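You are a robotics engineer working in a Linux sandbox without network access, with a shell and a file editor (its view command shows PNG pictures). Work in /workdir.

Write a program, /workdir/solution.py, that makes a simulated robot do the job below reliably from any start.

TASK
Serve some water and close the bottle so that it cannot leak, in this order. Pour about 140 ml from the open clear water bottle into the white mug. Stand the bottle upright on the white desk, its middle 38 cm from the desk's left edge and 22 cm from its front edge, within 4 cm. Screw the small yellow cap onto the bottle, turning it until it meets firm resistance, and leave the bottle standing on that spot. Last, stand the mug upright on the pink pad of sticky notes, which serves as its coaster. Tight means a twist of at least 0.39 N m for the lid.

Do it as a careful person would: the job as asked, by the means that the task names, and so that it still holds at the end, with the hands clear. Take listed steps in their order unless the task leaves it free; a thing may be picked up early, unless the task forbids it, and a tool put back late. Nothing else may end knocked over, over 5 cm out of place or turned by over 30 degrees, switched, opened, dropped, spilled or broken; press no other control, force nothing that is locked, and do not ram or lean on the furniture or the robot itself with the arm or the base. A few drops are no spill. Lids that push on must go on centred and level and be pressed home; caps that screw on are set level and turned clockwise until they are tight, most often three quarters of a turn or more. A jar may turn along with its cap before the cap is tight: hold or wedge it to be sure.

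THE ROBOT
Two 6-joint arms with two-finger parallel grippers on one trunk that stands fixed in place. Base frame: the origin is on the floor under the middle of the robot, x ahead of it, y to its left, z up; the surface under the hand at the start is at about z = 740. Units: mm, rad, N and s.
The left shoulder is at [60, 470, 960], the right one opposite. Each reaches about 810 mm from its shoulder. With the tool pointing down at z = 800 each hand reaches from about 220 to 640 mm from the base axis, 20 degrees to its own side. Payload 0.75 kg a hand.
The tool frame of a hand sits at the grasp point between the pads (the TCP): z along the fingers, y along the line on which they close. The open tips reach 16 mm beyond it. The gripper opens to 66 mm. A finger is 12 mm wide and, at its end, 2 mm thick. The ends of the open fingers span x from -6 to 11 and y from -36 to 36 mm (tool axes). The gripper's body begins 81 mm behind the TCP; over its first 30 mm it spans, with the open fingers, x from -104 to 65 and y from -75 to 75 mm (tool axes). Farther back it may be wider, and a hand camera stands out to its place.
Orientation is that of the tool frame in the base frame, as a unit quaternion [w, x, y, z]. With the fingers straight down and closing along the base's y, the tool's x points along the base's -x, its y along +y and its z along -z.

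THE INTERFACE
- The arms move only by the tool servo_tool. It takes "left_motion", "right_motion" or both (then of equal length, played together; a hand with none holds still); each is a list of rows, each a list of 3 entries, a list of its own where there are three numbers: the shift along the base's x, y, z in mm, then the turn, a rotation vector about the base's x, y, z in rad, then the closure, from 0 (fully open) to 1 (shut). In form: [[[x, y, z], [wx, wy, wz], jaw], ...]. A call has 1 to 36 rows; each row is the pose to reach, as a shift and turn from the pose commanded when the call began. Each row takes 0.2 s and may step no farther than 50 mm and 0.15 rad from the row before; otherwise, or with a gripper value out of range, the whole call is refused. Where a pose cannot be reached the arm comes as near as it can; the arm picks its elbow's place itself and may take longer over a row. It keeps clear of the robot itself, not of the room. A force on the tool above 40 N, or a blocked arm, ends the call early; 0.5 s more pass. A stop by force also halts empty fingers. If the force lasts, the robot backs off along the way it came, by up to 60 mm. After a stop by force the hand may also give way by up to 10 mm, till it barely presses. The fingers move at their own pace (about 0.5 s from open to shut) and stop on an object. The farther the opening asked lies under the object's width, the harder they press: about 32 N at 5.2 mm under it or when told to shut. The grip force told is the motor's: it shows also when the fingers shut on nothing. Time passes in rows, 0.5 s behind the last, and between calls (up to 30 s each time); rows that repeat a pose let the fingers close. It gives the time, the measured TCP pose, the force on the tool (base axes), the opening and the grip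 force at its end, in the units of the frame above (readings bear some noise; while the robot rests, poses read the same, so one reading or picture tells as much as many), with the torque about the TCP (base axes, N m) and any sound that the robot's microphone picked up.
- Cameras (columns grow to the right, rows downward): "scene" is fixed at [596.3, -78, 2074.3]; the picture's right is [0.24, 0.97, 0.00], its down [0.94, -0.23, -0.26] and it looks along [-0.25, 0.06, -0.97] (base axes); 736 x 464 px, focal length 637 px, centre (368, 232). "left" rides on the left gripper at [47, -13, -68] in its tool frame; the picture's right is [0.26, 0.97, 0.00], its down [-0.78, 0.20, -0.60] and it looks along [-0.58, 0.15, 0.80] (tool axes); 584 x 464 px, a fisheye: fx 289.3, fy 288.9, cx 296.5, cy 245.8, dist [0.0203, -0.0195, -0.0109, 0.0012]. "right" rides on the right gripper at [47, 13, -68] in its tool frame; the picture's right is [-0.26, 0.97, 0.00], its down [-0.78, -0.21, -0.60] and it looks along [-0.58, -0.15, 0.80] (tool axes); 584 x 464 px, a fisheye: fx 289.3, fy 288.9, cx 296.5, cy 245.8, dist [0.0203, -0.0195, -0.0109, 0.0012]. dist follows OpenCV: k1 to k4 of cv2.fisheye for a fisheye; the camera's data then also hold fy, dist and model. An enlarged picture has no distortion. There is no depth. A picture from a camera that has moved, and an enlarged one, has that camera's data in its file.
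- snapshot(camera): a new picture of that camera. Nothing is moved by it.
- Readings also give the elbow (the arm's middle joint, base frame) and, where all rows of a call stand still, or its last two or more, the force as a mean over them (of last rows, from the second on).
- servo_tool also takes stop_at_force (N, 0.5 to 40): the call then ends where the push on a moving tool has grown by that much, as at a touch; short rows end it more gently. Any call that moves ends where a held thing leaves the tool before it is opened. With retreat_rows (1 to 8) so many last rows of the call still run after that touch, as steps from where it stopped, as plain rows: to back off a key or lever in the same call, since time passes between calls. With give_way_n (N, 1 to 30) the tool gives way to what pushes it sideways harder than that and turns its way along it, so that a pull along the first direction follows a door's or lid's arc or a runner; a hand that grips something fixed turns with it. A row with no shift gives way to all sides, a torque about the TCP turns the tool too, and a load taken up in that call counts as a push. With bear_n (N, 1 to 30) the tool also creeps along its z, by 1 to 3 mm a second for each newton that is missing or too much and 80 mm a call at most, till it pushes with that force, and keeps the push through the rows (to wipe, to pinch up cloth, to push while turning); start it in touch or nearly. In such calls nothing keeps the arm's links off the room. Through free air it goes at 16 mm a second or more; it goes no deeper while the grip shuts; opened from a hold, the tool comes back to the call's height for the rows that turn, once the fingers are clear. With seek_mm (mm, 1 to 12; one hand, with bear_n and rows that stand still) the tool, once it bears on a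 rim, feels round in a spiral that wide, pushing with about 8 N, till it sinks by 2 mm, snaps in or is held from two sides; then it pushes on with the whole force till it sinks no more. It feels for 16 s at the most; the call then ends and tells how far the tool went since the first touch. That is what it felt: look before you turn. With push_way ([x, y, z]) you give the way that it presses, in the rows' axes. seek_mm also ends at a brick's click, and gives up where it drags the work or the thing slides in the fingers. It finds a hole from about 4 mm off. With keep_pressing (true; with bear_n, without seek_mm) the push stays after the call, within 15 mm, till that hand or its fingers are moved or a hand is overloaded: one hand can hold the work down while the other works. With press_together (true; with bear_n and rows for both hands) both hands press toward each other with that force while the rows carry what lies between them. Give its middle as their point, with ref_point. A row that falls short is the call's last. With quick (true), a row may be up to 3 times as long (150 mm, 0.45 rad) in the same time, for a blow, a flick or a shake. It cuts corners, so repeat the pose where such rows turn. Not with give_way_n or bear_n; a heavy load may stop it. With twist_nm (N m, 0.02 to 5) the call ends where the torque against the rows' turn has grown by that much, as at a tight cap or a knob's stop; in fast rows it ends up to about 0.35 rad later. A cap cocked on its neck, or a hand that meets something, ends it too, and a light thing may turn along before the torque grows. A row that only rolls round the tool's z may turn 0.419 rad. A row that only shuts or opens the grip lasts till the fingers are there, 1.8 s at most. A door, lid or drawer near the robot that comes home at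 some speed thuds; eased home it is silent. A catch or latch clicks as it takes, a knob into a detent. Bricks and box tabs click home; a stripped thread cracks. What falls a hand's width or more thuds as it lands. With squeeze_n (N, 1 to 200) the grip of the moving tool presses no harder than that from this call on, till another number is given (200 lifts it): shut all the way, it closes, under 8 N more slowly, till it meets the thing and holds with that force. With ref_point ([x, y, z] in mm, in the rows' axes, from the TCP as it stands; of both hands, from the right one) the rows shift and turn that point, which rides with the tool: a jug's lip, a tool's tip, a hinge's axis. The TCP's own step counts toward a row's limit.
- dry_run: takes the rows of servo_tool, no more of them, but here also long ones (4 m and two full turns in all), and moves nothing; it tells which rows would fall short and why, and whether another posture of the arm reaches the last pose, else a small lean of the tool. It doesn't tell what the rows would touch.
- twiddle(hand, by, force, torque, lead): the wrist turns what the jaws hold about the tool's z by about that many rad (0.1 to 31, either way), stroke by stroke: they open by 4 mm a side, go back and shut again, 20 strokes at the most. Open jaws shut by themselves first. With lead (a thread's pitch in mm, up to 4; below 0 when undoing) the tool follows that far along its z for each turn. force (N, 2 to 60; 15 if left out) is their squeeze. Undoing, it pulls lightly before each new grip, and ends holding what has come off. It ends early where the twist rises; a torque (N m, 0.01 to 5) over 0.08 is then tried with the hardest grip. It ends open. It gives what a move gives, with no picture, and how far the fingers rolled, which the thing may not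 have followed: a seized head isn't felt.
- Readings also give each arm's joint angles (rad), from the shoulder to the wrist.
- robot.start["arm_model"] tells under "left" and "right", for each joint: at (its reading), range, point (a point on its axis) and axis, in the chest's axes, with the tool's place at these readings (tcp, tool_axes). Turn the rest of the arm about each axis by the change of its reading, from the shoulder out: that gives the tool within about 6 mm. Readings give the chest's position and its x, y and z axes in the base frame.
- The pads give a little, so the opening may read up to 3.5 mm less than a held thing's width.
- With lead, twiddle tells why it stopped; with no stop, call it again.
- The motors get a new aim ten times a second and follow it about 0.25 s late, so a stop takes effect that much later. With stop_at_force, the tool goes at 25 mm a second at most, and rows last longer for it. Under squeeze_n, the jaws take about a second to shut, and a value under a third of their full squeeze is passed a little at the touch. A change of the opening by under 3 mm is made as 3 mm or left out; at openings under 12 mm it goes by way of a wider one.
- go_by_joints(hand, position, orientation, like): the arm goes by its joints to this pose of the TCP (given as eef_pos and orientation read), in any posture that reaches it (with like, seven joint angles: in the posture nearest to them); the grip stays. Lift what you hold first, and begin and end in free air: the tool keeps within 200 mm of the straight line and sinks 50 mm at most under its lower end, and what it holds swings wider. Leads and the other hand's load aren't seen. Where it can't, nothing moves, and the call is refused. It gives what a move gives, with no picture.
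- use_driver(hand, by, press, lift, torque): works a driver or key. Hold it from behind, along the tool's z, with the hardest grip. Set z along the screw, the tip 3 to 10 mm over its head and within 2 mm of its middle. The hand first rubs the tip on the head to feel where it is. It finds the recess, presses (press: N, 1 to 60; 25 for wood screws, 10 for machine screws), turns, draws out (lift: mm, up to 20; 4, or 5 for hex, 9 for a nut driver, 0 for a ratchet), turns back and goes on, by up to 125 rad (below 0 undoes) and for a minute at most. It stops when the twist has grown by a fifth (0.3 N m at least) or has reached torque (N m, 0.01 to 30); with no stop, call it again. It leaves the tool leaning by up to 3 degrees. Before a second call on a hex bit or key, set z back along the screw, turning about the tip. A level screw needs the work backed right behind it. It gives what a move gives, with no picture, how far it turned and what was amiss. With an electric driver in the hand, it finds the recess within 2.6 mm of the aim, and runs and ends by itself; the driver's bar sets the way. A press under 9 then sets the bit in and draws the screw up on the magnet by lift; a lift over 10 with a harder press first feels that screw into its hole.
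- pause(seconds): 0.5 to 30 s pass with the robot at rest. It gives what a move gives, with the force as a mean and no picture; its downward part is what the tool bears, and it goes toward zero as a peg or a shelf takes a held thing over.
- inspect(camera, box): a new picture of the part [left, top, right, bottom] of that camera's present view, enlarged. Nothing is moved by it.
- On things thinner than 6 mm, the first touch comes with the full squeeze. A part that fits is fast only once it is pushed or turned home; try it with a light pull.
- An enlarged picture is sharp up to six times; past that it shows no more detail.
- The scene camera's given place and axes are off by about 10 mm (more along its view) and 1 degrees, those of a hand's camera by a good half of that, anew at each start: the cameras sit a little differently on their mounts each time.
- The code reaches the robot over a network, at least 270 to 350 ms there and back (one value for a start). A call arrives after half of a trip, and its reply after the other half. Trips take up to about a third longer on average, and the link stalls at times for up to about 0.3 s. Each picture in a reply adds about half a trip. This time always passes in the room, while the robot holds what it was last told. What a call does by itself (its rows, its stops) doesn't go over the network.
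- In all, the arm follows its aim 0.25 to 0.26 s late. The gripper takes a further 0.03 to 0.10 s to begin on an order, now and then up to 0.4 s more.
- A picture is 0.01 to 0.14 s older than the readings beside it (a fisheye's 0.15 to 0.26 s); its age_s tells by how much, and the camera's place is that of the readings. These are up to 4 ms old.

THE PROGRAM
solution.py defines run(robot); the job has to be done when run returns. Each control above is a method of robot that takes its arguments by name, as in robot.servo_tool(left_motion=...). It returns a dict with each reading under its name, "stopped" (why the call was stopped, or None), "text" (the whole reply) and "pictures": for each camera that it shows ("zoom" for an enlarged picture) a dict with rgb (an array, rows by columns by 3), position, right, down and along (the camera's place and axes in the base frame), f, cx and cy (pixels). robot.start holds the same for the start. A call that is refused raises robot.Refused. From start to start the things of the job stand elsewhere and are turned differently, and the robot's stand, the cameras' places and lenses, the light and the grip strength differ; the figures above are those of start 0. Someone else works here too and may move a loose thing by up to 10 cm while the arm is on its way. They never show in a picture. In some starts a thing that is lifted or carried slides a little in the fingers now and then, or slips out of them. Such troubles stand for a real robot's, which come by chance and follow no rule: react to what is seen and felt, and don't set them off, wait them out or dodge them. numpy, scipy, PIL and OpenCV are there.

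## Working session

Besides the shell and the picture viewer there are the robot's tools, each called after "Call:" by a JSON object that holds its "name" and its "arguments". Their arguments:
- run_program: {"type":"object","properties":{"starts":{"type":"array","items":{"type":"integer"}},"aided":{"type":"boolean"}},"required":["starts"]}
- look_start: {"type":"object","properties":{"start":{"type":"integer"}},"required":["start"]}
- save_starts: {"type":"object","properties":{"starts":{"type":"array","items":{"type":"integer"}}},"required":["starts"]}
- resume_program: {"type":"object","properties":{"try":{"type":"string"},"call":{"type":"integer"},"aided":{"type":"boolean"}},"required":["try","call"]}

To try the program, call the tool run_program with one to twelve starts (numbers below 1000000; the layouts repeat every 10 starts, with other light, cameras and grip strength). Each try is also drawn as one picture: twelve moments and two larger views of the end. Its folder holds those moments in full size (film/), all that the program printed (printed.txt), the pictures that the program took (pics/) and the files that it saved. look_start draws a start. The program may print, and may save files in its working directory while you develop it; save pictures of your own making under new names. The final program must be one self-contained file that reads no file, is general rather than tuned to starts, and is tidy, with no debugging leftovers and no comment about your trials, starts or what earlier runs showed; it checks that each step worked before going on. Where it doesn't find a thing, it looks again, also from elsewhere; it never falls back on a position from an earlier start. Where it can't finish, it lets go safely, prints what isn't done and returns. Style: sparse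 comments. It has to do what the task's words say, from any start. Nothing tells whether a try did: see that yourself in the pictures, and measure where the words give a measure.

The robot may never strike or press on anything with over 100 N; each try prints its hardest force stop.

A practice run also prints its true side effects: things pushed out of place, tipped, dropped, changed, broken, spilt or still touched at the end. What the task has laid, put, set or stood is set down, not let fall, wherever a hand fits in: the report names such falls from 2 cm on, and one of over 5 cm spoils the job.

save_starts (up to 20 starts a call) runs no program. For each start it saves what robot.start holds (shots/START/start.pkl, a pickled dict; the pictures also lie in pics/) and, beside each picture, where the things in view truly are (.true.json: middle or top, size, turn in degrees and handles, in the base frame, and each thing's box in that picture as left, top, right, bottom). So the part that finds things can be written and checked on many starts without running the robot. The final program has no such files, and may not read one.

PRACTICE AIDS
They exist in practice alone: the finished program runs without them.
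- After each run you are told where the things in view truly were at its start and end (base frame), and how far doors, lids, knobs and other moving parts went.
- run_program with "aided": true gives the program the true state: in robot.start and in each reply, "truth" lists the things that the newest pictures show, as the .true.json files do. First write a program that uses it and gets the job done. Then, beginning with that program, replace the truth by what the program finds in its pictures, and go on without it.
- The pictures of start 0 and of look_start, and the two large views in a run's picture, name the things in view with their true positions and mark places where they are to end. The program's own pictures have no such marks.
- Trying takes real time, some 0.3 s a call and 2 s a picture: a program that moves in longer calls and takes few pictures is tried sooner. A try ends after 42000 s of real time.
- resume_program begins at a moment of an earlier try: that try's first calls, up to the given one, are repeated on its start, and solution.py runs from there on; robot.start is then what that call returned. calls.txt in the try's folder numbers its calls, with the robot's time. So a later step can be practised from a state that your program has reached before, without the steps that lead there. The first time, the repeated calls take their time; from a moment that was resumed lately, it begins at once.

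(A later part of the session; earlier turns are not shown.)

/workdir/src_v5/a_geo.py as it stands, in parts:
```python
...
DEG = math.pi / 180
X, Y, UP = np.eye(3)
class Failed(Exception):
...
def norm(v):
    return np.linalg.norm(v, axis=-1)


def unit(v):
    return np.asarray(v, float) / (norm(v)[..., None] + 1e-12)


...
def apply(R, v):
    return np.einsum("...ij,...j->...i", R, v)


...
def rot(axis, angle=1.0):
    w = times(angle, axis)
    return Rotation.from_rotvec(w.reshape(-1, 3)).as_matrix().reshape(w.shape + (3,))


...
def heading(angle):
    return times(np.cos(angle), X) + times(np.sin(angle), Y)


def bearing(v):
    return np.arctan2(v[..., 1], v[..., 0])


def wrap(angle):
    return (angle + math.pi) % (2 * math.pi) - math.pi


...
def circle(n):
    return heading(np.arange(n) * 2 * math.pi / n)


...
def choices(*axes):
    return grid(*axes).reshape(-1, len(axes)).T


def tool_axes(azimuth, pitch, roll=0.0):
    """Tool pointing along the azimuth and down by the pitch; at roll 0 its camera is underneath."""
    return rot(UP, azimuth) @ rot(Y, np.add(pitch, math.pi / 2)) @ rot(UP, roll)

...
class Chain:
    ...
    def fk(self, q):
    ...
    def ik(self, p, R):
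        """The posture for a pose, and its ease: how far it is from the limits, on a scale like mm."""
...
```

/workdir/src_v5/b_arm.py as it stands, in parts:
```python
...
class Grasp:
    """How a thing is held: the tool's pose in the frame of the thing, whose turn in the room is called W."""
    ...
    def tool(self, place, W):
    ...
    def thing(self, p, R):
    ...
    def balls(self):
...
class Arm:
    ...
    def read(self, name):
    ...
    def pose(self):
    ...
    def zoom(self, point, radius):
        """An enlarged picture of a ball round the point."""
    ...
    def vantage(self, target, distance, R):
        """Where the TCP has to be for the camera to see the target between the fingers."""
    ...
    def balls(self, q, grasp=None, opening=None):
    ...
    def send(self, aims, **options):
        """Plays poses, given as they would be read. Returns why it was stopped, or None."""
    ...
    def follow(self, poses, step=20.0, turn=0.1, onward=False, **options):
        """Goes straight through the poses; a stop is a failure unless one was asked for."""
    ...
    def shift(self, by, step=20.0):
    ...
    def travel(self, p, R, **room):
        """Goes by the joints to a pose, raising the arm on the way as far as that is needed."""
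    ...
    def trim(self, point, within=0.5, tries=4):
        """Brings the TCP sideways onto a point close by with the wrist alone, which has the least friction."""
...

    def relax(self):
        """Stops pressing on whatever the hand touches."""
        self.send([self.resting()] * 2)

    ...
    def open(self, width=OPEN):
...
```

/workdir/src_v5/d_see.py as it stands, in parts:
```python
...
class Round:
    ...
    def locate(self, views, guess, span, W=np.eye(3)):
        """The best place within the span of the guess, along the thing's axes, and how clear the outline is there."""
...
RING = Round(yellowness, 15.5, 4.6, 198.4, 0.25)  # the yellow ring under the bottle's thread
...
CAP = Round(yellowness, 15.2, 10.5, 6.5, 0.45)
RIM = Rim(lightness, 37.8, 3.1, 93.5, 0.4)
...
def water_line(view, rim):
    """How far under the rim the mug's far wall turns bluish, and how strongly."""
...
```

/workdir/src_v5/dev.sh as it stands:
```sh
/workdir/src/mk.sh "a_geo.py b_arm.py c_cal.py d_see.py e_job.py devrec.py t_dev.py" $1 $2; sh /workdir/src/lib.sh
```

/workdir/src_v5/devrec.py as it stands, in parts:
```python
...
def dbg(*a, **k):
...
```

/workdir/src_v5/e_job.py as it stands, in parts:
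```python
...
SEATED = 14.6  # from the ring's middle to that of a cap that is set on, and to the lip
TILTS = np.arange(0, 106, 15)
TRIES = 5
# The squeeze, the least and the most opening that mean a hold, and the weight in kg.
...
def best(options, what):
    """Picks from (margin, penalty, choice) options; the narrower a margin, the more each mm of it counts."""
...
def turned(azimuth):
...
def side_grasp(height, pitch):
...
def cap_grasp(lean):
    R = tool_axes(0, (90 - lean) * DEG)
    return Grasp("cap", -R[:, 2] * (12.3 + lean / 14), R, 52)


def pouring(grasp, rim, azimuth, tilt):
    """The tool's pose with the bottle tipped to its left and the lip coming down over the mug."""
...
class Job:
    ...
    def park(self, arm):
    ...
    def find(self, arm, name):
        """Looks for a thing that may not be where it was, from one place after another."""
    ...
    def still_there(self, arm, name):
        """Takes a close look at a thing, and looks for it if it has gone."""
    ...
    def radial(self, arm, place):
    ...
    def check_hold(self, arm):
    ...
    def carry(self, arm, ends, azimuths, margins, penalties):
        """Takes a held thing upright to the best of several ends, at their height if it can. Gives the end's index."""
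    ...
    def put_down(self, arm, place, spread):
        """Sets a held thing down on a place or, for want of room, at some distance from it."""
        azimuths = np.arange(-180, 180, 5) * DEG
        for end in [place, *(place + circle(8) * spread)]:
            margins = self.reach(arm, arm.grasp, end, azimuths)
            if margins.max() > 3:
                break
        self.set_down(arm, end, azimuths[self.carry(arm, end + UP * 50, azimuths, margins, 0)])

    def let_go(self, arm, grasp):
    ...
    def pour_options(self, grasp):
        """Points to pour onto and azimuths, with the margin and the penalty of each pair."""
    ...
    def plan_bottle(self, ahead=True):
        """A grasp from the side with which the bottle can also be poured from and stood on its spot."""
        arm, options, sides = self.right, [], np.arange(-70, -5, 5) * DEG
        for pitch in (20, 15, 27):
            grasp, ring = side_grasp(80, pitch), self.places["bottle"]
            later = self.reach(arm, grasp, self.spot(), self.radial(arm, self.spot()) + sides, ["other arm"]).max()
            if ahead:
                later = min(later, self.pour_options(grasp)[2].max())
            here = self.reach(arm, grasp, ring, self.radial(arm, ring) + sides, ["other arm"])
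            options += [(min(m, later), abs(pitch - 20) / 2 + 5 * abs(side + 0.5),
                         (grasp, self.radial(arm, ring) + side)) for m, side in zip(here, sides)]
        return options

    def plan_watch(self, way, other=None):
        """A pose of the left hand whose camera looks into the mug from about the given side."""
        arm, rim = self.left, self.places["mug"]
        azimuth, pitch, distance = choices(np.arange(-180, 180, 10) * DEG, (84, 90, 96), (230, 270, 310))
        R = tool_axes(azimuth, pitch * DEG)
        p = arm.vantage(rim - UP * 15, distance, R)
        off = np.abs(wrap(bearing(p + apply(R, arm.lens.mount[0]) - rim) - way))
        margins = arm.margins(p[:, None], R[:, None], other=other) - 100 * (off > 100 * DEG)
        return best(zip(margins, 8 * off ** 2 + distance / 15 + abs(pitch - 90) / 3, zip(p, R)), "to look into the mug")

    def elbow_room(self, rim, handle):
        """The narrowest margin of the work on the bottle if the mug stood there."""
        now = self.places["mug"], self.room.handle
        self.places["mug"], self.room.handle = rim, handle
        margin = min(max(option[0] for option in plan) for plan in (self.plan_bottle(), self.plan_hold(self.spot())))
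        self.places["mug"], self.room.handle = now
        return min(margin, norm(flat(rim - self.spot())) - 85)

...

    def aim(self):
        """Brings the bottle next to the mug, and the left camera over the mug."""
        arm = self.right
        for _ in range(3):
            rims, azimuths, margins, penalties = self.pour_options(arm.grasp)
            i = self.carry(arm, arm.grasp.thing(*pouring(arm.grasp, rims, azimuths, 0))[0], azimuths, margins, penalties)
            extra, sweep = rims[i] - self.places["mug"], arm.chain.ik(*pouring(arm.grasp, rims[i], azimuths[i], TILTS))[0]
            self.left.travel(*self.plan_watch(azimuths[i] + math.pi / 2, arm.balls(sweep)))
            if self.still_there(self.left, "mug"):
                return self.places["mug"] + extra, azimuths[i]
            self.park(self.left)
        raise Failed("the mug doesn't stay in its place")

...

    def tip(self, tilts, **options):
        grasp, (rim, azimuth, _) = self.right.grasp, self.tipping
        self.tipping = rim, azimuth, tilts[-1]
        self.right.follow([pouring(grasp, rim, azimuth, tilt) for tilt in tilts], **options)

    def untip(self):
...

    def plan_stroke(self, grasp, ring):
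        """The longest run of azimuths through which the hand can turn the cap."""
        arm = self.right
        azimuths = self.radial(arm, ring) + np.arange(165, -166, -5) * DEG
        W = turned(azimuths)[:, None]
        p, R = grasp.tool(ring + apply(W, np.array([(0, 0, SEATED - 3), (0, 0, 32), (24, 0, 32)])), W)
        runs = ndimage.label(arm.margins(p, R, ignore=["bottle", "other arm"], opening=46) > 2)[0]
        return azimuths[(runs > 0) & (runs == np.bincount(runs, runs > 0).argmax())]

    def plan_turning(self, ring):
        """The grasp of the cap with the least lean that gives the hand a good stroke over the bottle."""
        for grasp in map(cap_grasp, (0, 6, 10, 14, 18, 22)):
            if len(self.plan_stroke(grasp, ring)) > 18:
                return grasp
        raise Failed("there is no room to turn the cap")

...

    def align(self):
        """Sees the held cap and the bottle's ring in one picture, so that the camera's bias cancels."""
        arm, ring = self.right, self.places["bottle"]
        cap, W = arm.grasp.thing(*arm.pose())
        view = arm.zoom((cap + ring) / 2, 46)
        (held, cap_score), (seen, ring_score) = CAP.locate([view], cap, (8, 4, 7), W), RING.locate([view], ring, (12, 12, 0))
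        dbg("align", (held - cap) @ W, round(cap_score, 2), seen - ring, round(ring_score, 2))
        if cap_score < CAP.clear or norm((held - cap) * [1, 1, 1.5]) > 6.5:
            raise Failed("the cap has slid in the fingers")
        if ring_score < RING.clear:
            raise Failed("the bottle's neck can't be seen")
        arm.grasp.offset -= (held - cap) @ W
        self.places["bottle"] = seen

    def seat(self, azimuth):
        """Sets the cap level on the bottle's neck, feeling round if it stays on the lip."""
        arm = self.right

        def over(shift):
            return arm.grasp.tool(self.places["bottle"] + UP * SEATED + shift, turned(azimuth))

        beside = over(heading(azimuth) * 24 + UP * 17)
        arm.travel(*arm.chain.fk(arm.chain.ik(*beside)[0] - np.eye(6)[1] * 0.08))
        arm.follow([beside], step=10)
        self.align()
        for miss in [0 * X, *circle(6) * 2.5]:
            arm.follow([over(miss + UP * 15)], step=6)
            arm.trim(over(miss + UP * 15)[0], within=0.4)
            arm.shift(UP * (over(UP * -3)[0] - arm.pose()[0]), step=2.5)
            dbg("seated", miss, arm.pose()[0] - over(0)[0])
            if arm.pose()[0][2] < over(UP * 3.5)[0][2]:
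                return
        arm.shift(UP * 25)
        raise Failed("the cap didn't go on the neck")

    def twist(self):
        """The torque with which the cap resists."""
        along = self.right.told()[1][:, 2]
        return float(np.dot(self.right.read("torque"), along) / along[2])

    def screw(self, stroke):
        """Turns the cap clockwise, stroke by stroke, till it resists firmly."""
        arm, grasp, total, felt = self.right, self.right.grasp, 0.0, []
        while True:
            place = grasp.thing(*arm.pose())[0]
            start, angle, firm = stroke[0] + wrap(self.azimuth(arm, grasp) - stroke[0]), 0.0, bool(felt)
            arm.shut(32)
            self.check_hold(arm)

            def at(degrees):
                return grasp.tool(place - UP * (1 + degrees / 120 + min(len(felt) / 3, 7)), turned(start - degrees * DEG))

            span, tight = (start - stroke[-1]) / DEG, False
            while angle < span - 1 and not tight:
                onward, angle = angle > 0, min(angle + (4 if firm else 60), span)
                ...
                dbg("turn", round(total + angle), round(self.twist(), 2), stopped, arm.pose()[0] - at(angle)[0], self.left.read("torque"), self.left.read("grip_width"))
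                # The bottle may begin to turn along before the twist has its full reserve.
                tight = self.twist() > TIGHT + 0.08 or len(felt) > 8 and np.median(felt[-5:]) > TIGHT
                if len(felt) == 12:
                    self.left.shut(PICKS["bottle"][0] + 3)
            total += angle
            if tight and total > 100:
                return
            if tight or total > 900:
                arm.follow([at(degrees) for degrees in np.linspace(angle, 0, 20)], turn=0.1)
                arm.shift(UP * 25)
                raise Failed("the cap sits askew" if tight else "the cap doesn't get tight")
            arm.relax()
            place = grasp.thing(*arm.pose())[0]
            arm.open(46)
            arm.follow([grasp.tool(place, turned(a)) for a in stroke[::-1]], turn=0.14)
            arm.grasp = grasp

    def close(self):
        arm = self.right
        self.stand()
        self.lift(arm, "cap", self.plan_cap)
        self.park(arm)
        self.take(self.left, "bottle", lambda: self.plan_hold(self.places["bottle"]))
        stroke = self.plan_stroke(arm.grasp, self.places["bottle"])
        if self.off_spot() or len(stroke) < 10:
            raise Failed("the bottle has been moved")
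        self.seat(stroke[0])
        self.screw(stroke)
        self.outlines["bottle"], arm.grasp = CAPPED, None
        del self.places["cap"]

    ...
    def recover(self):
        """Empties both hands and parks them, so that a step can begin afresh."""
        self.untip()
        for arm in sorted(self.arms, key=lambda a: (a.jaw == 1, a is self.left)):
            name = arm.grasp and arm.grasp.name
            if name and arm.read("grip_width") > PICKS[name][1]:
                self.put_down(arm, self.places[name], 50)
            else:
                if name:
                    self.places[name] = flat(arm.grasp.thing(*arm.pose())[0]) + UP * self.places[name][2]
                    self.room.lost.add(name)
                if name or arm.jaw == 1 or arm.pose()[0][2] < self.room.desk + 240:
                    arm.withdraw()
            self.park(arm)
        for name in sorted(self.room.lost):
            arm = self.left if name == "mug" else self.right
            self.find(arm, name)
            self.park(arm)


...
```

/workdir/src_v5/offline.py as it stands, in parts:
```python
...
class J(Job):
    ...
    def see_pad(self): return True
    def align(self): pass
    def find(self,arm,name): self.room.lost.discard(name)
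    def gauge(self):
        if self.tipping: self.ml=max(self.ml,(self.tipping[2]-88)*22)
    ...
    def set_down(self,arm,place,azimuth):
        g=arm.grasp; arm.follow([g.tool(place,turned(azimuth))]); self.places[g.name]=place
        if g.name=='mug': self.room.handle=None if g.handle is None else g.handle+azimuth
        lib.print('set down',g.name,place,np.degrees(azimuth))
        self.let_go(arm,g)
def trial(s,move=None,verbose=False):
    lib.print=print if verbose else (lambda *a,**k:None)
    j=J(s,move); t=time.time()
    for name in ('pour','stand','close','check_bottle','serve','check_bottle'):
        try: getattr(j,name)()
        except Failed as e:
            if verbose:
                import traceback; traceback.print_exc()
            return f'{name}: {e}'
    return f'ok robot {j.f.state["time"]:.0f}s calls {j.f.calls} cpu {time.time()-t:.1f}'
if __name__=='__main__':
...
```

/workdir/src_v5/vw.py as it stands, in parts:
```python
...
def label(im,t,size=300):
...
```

```bash
cd /workdir && python3 - <<'E'
p='src/b_arm.py'; s=open(p).read()
s=s.replace('''    def relax(self):''','''    def wiggle(self, radius):
        """Circles the fingertips with the wrist alone, while the arm goes on pressing."""
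        p, R = self.aim
        hand = R[:, 2] * self.chain.HAND
        poses = [(p - hand + lean @ hand, lean @ R) for lean in rot(circle(12), radius / self.chain.HAND)]
        return self.send(poses + poses[:3] + [(p, R)])

    def relax(self):''')
open(p,'w').write(s)

p='src/e_job.py'; s=open(p).read()
def rep(a,b):
    global s
    assert s.count(a)==1,(s.count(a),a)
    s=s.replace(a,b)
def between_(a,b,new):
    global s
    i=s.index(a); j=s.index(b,i); s=s[:i]+new+s[j:]
rep("TRIES = 5","TRIES = 6")
rep('''    return Grasp("cap", -R[:, 2] * (12.3 + lean / 14), R, 52)''','''    return Grasp("cap", -R @ [lean / 8, 0, 11.2], R, 52)''')
rep('''self.carry(arm, end + UP * 50, azimuths''','''self.carry(arm, end + UP * 62, azimuths''')
between_('    def plan_watch(self','    def elbow_room','''    def plan_view(self, target, way, pitches, other=None):
        """A pose of the left hand whose camera looks at a point from about the given side."""
        arm = self.left
        azimuth, pitch, distance = choices(np.arange(-180, 180, 10) * DEG, pitches, (230, 270, 310))
        R = tool_axes(azimuth, pitch * DEG)
        p = arm.vantage(target, distance, R)
        off = np.abs(wrap(bearing(p + apply(R, arm.lens.mount[0]) - target) - way))
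        margins = arm.margins(p[:, None], R[:, None], other=other) - 100 * (off > 100 * DEG)
        return best(zip(margins, 8 * off ** 2 + distance / 15 + abs(pitch - pitches[1]) / 3, zip(p, R)), "to look")

''')
between_('    def aim(self):','    def tip(self','''    def note_slide(self, slide):
        """Takes into account how the bottle has moved in the fingers; too far, and it is to be gripped anew."""
        self.right.grasp.offset -= slide
        if RING.height + self.right.grasp.offset[2] > GRIP_HEIGHT + 30:
            raise Failed("the bottle has slid down in the fingers")

    def see_slide(self, way):
        """Looks at the lifted bottle from the side."""
        ring = self.right.grasp.thing(*self.right.pose())[0]
        self.left.travel(*self.plan_view(ring - UP * 30, way, (45, 55, 65)))
        view = self.left.zoom(ring - UP * 35, 75)
        seen, score = RING.locate([view], ring - UP * 35, (0, 18, 52), turned(bearing(ring - view.p)))
        dbg("slide", seen - ring, round(score, 2))
        if score < RING.clear:
            raise Failed("the bottle's neck can't be seen")
        self.note_slide(UP * (seen - ring))

    def aim(self):
        """Brings the bottle next to the mug, and the left camera over the mug."""
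        arm = self.right
        for _ in range(3):
            rims, azimuths, margins, penalties = self.pour_options(arm.grasp)
            i = self.carry(arm, arm.grasp.thing(*pouring(arm.grasp, rims, azimuths, 0))[0], azimuths, margins, penalties)
            extra, way = rims[i] - self.places["mug"], azimuths[i] + math.pi / 2
            self.see_slide(way)
            sweep = arm.balls(arm.chain.ik(*pouring(arm.grasp, rims[i], azimuths[i], TILTS))[0])
            self.left.travel(*self.plan_view(self.places["mug"] - UP * 15, way, (84, 90, 96), sweep))
            if self.still_there(self.left, "mug"):
                return self.places["mug"] + extra, azimuths[i]
            self.park(self.left)
        raise Failed("the mug doesn't stay in its place")

    def gauge(self):
        """The water in the mug in ml, as the left camera sees it; also follows the bottle's neck."""
        self.check_hold(self.right)
        old = self.places["mug"]
        ring, W = self.right.grasp.thing(*self.right.pose())
        view = self.left.zoom((2 * old + ring) / 3, 56 + norm(ring - old) / 2) if self.tipping else self.left.zoom(old, 62)
        rim, score = RIM.locate([view], old, (10, 10, 0))
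        if score < RIM.clear or norm(rim - old) > 8:
            self.untip()
            self.find(self.left, "mug")
            raise Failed("the mug has been moved")
        sideways = norm(np.cross(unit(ring - view.p), W[:, 2]))
        if self.tipping and sideways > 0.35:
            seen, clear = RING.locate([view], ring - W[:, 2] * 22, (14, 0, 44), W)
            dbg("  ring", (seen - ring) @ W, round(clear, 2), round(sideways, 2), self.right.grasp.offset)
            if clear > 0.33:
                self.note_slide((seen - ring) @ W * [0.6, 0, min(2 * sideways ** 2, 0.7)])
        depth, strength = water_line(view, RIM.locate([view], rim, (3, 3, 5))[0])
        dbg("gauge", rim, round(score, 2), depth, round(strength, 3), self.left.readings["time"])
        return 3.9 * (88 - depth) if strength > 0.014 else 0.0

''')
rep("TILTS = np.arange","GRIP_HEIGHT = 80\nTILTS = np.arange")
rep("side_grasp(80, pitch)","side_grasp(GRIP_HEIGHT, pitch)")
between_('    def plan_stroke(self','    def plan_turning','''    def plan_stroke(self, grasp, ring):
        """The longest run of azimuths through which the hand can turn the cap, from one where it can set it on."""
        arm = self.right
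        azimuths = self.radial(arm, ring) + np.arange(165, -166, -5) * DEG
        W = turned(azimuths)[:, None]
        turning, setting = (
            arm.margins(*grasp.tool(ring + apply(W, places), W), ignore=["bottle", "other arm"], opening=46)
            for places in ([(0, 0, SEATED)], [(0, 0, 32), (24, 0, 32)]))
        runs = ndimage.label(turning > 12)[0]
        longest = (runs > 0) & (runs == np.bincount(runs, runs > 0).argmax())
        return azimuths[longest & np.logical_or.accumulate(longest & (setting > 8))]

''')
between_('    def align(self):','    def twist(self','''    def align(self):
        """Sees the held cap and the bottle's ring in one picture, so that the camera's bias cancels."""
        arm, ring = self.right, self.places["bottle"]
        cap, W = arm.grasp.thing(*arm.pose())
        view = arm.zoom((cap + ring) / 2, 46)
        held, cap_score = CAP.locate([view], cap, (9, 4, 9), W)
        seen, ring_score = RING.locate([view], ring, (12, 12, 0))
        dbg("align", (held - cap) @ W, round(cap_score, 2), seen - ring, round(ring_score, 2))
        if cap_score < CAP.clear or norm(held - cap) > 11:
            raise Failed("the cap has slid in the fingers")
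        if ring_score < RING.clear:
            raise Failed("the bottle's neck can't be seen")
        # One picture tells depth poorly, and the neck hides the far half of the ring.
        held = CAP.locate([view], held - UP * np.clip((held - cap)[2] / 2, -2, 2), (3, 2, 0), W)[0]
        arm.grasp.offset -= (held - cap) @ W
        self.places["bottle"] = seen - W[:, 0] * 1.6

    def seat(self, azimuth):
        """Sets the cap level on the bottle's neck, feeling round if it stays on the lip."""
        arm = self.right

        def over(height, out=0):
            return arm.grasp.tool(self.places["bottle"] + UP * (SEATED + height) + heading(azimuth) * out, turned(azimuth))

        arm.travel(*arm.chain.fk(arm.chain.ik(*over(17, 24))[0] - np.eye(6)[1] * 0.08))
        for _ in range(3):
            arm.follow([over(17, 24)], step=10)
            self.align()
            with suppress(Failed):
                arm.follow([over(17), over(11)], step=4)
                arm.trim(over(11)[0], within=0.5)
                arm.shift(UP * (over(-3)[0] - arm.pose()[0]), step=2.5)
                for radius in (0, 2.2, 3.5, 5):
                    if radius and arm.wiggle(radius):
                        break
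                    dbg("seated", radius, arm.pose()[0] - over(0)[0], arm.read("contact_force"))
                    if arm.pose()[0][2] < over(3.3)[0][2]:
                        return
            arm.shift(UP * (over(19)[0] - arm.pose()[0]), step=5)
        raise Failed("the cap didn't go on the neck")

    def regrip(self, azimuths):
        """Lets go of the cap on the neck and goes round it, deeper if it had slid toward the fingertips."""
        arm, grasp = self.right, self.right.grasp
        arm.relax()
        place = grasp.thing(*arm.pose())[0]
        grasp.offset[2] = min(grasp.offset[2], 13.0)
        arm.open(46)
        with suppress(Failed):
            arm.follow([grasp.tool(place, turned(a)) for a in azimuths], turn=0.14)
        arm.grasp = grasp

''')
rep('''        arm, grasp, total, felt = self.right, self.right.grasp, 0.0, []
        while True:
''','''        arm, grasp, total, felt = self.right, self.right.grasp, 0.0, []
        if grasp.offset[2] > 14.5:
            self.regrip(stroke[:1])
        for strokes in itertools.count():
''')
between_('            if tight or total > 900:','    def close(self','''            if tight or total > 900 or strokes > 12:
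                arm.follow([at(degrees) for degrees in np.linspace(angle, 0, 20)], turn=0.1)
                raise Failed("the cap sits askew" if tight else "the cap doesn't get tight")
            self.regrip(stroke[::-1])

''')
rep('''        for arm in sorted(self.arms, key=lambda a: (a.jaw == 1, a is self.left)):''','''        if self.right.grasp and self.left.jaw == 1:
            with suppress(Failed):
                self.right.shift(UP * 20)
            self.park(self.right)
        for arm in sorted(self.arms, key=lambda a: (bool(a.grasp), a.jaw == 1, a is self.left)):''')
open(p,'w').write(s)
p='src/offline.py'; s=open(p).read()
s=s.replace("    def align(self): pass\n","    def align(self): pass\n    def see_slide(self,way): self.left.travel(*self.plan_view(self.right.grasp.thing(*self.right.pose())[0]-UP*30,way,(45,55,65)))\n")
s=s.replace("        self.let_go(arm,g)\n","        self.let_go(arm,g)\n    def screw(self,stroke):\n        self.info=f'lean {np.degrees(np.arccos(-self.right.grasp.R[2,2])):.0f} stroke {5*len(stroke)-5}'; Job.screw(self,stroke)\n")
s=s.replace("return f'ok robot","return f'ok {j.info} robot")
open(p,'w').write(s)
E
sh src/dev.sh; cd src && time python3 offline.py 0 1 2 3 4 5 6 7 8 9
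```

```text
0 ok lean 0 stroke 330 robot 228s calls 96 cpu 1.7
1 ok lean 0 stroke 330 robot 223s calls 96 cpu 1.5
2 ok lean 0 stroke 330 robot 228s calls 97 cpu 1.5
3 ok lean 0 stroke 330 robot 222s calls 96 cpu 1.4
4 ok lean 0 stroke 330 robot 218s calls 96 cpu 1.4
5 ok lean 0 stroke 330 robot 221s calls 96 cpu 1.4
6 ok lean 0 stroke 330 robot 255s calls 107 cpu 2.6
7 ok lean 0 stroke 330 robot 224s calls 96 cpu 1.4
8 ok lean 18 stroke 100 robot 299s calls 127 cpu 1.5
9 ok lean 0 stroke 330 robot 249s calls 107 cpu 2.4
real	0m18.758s
user	0m18.815s
sys	0m0.104s
```

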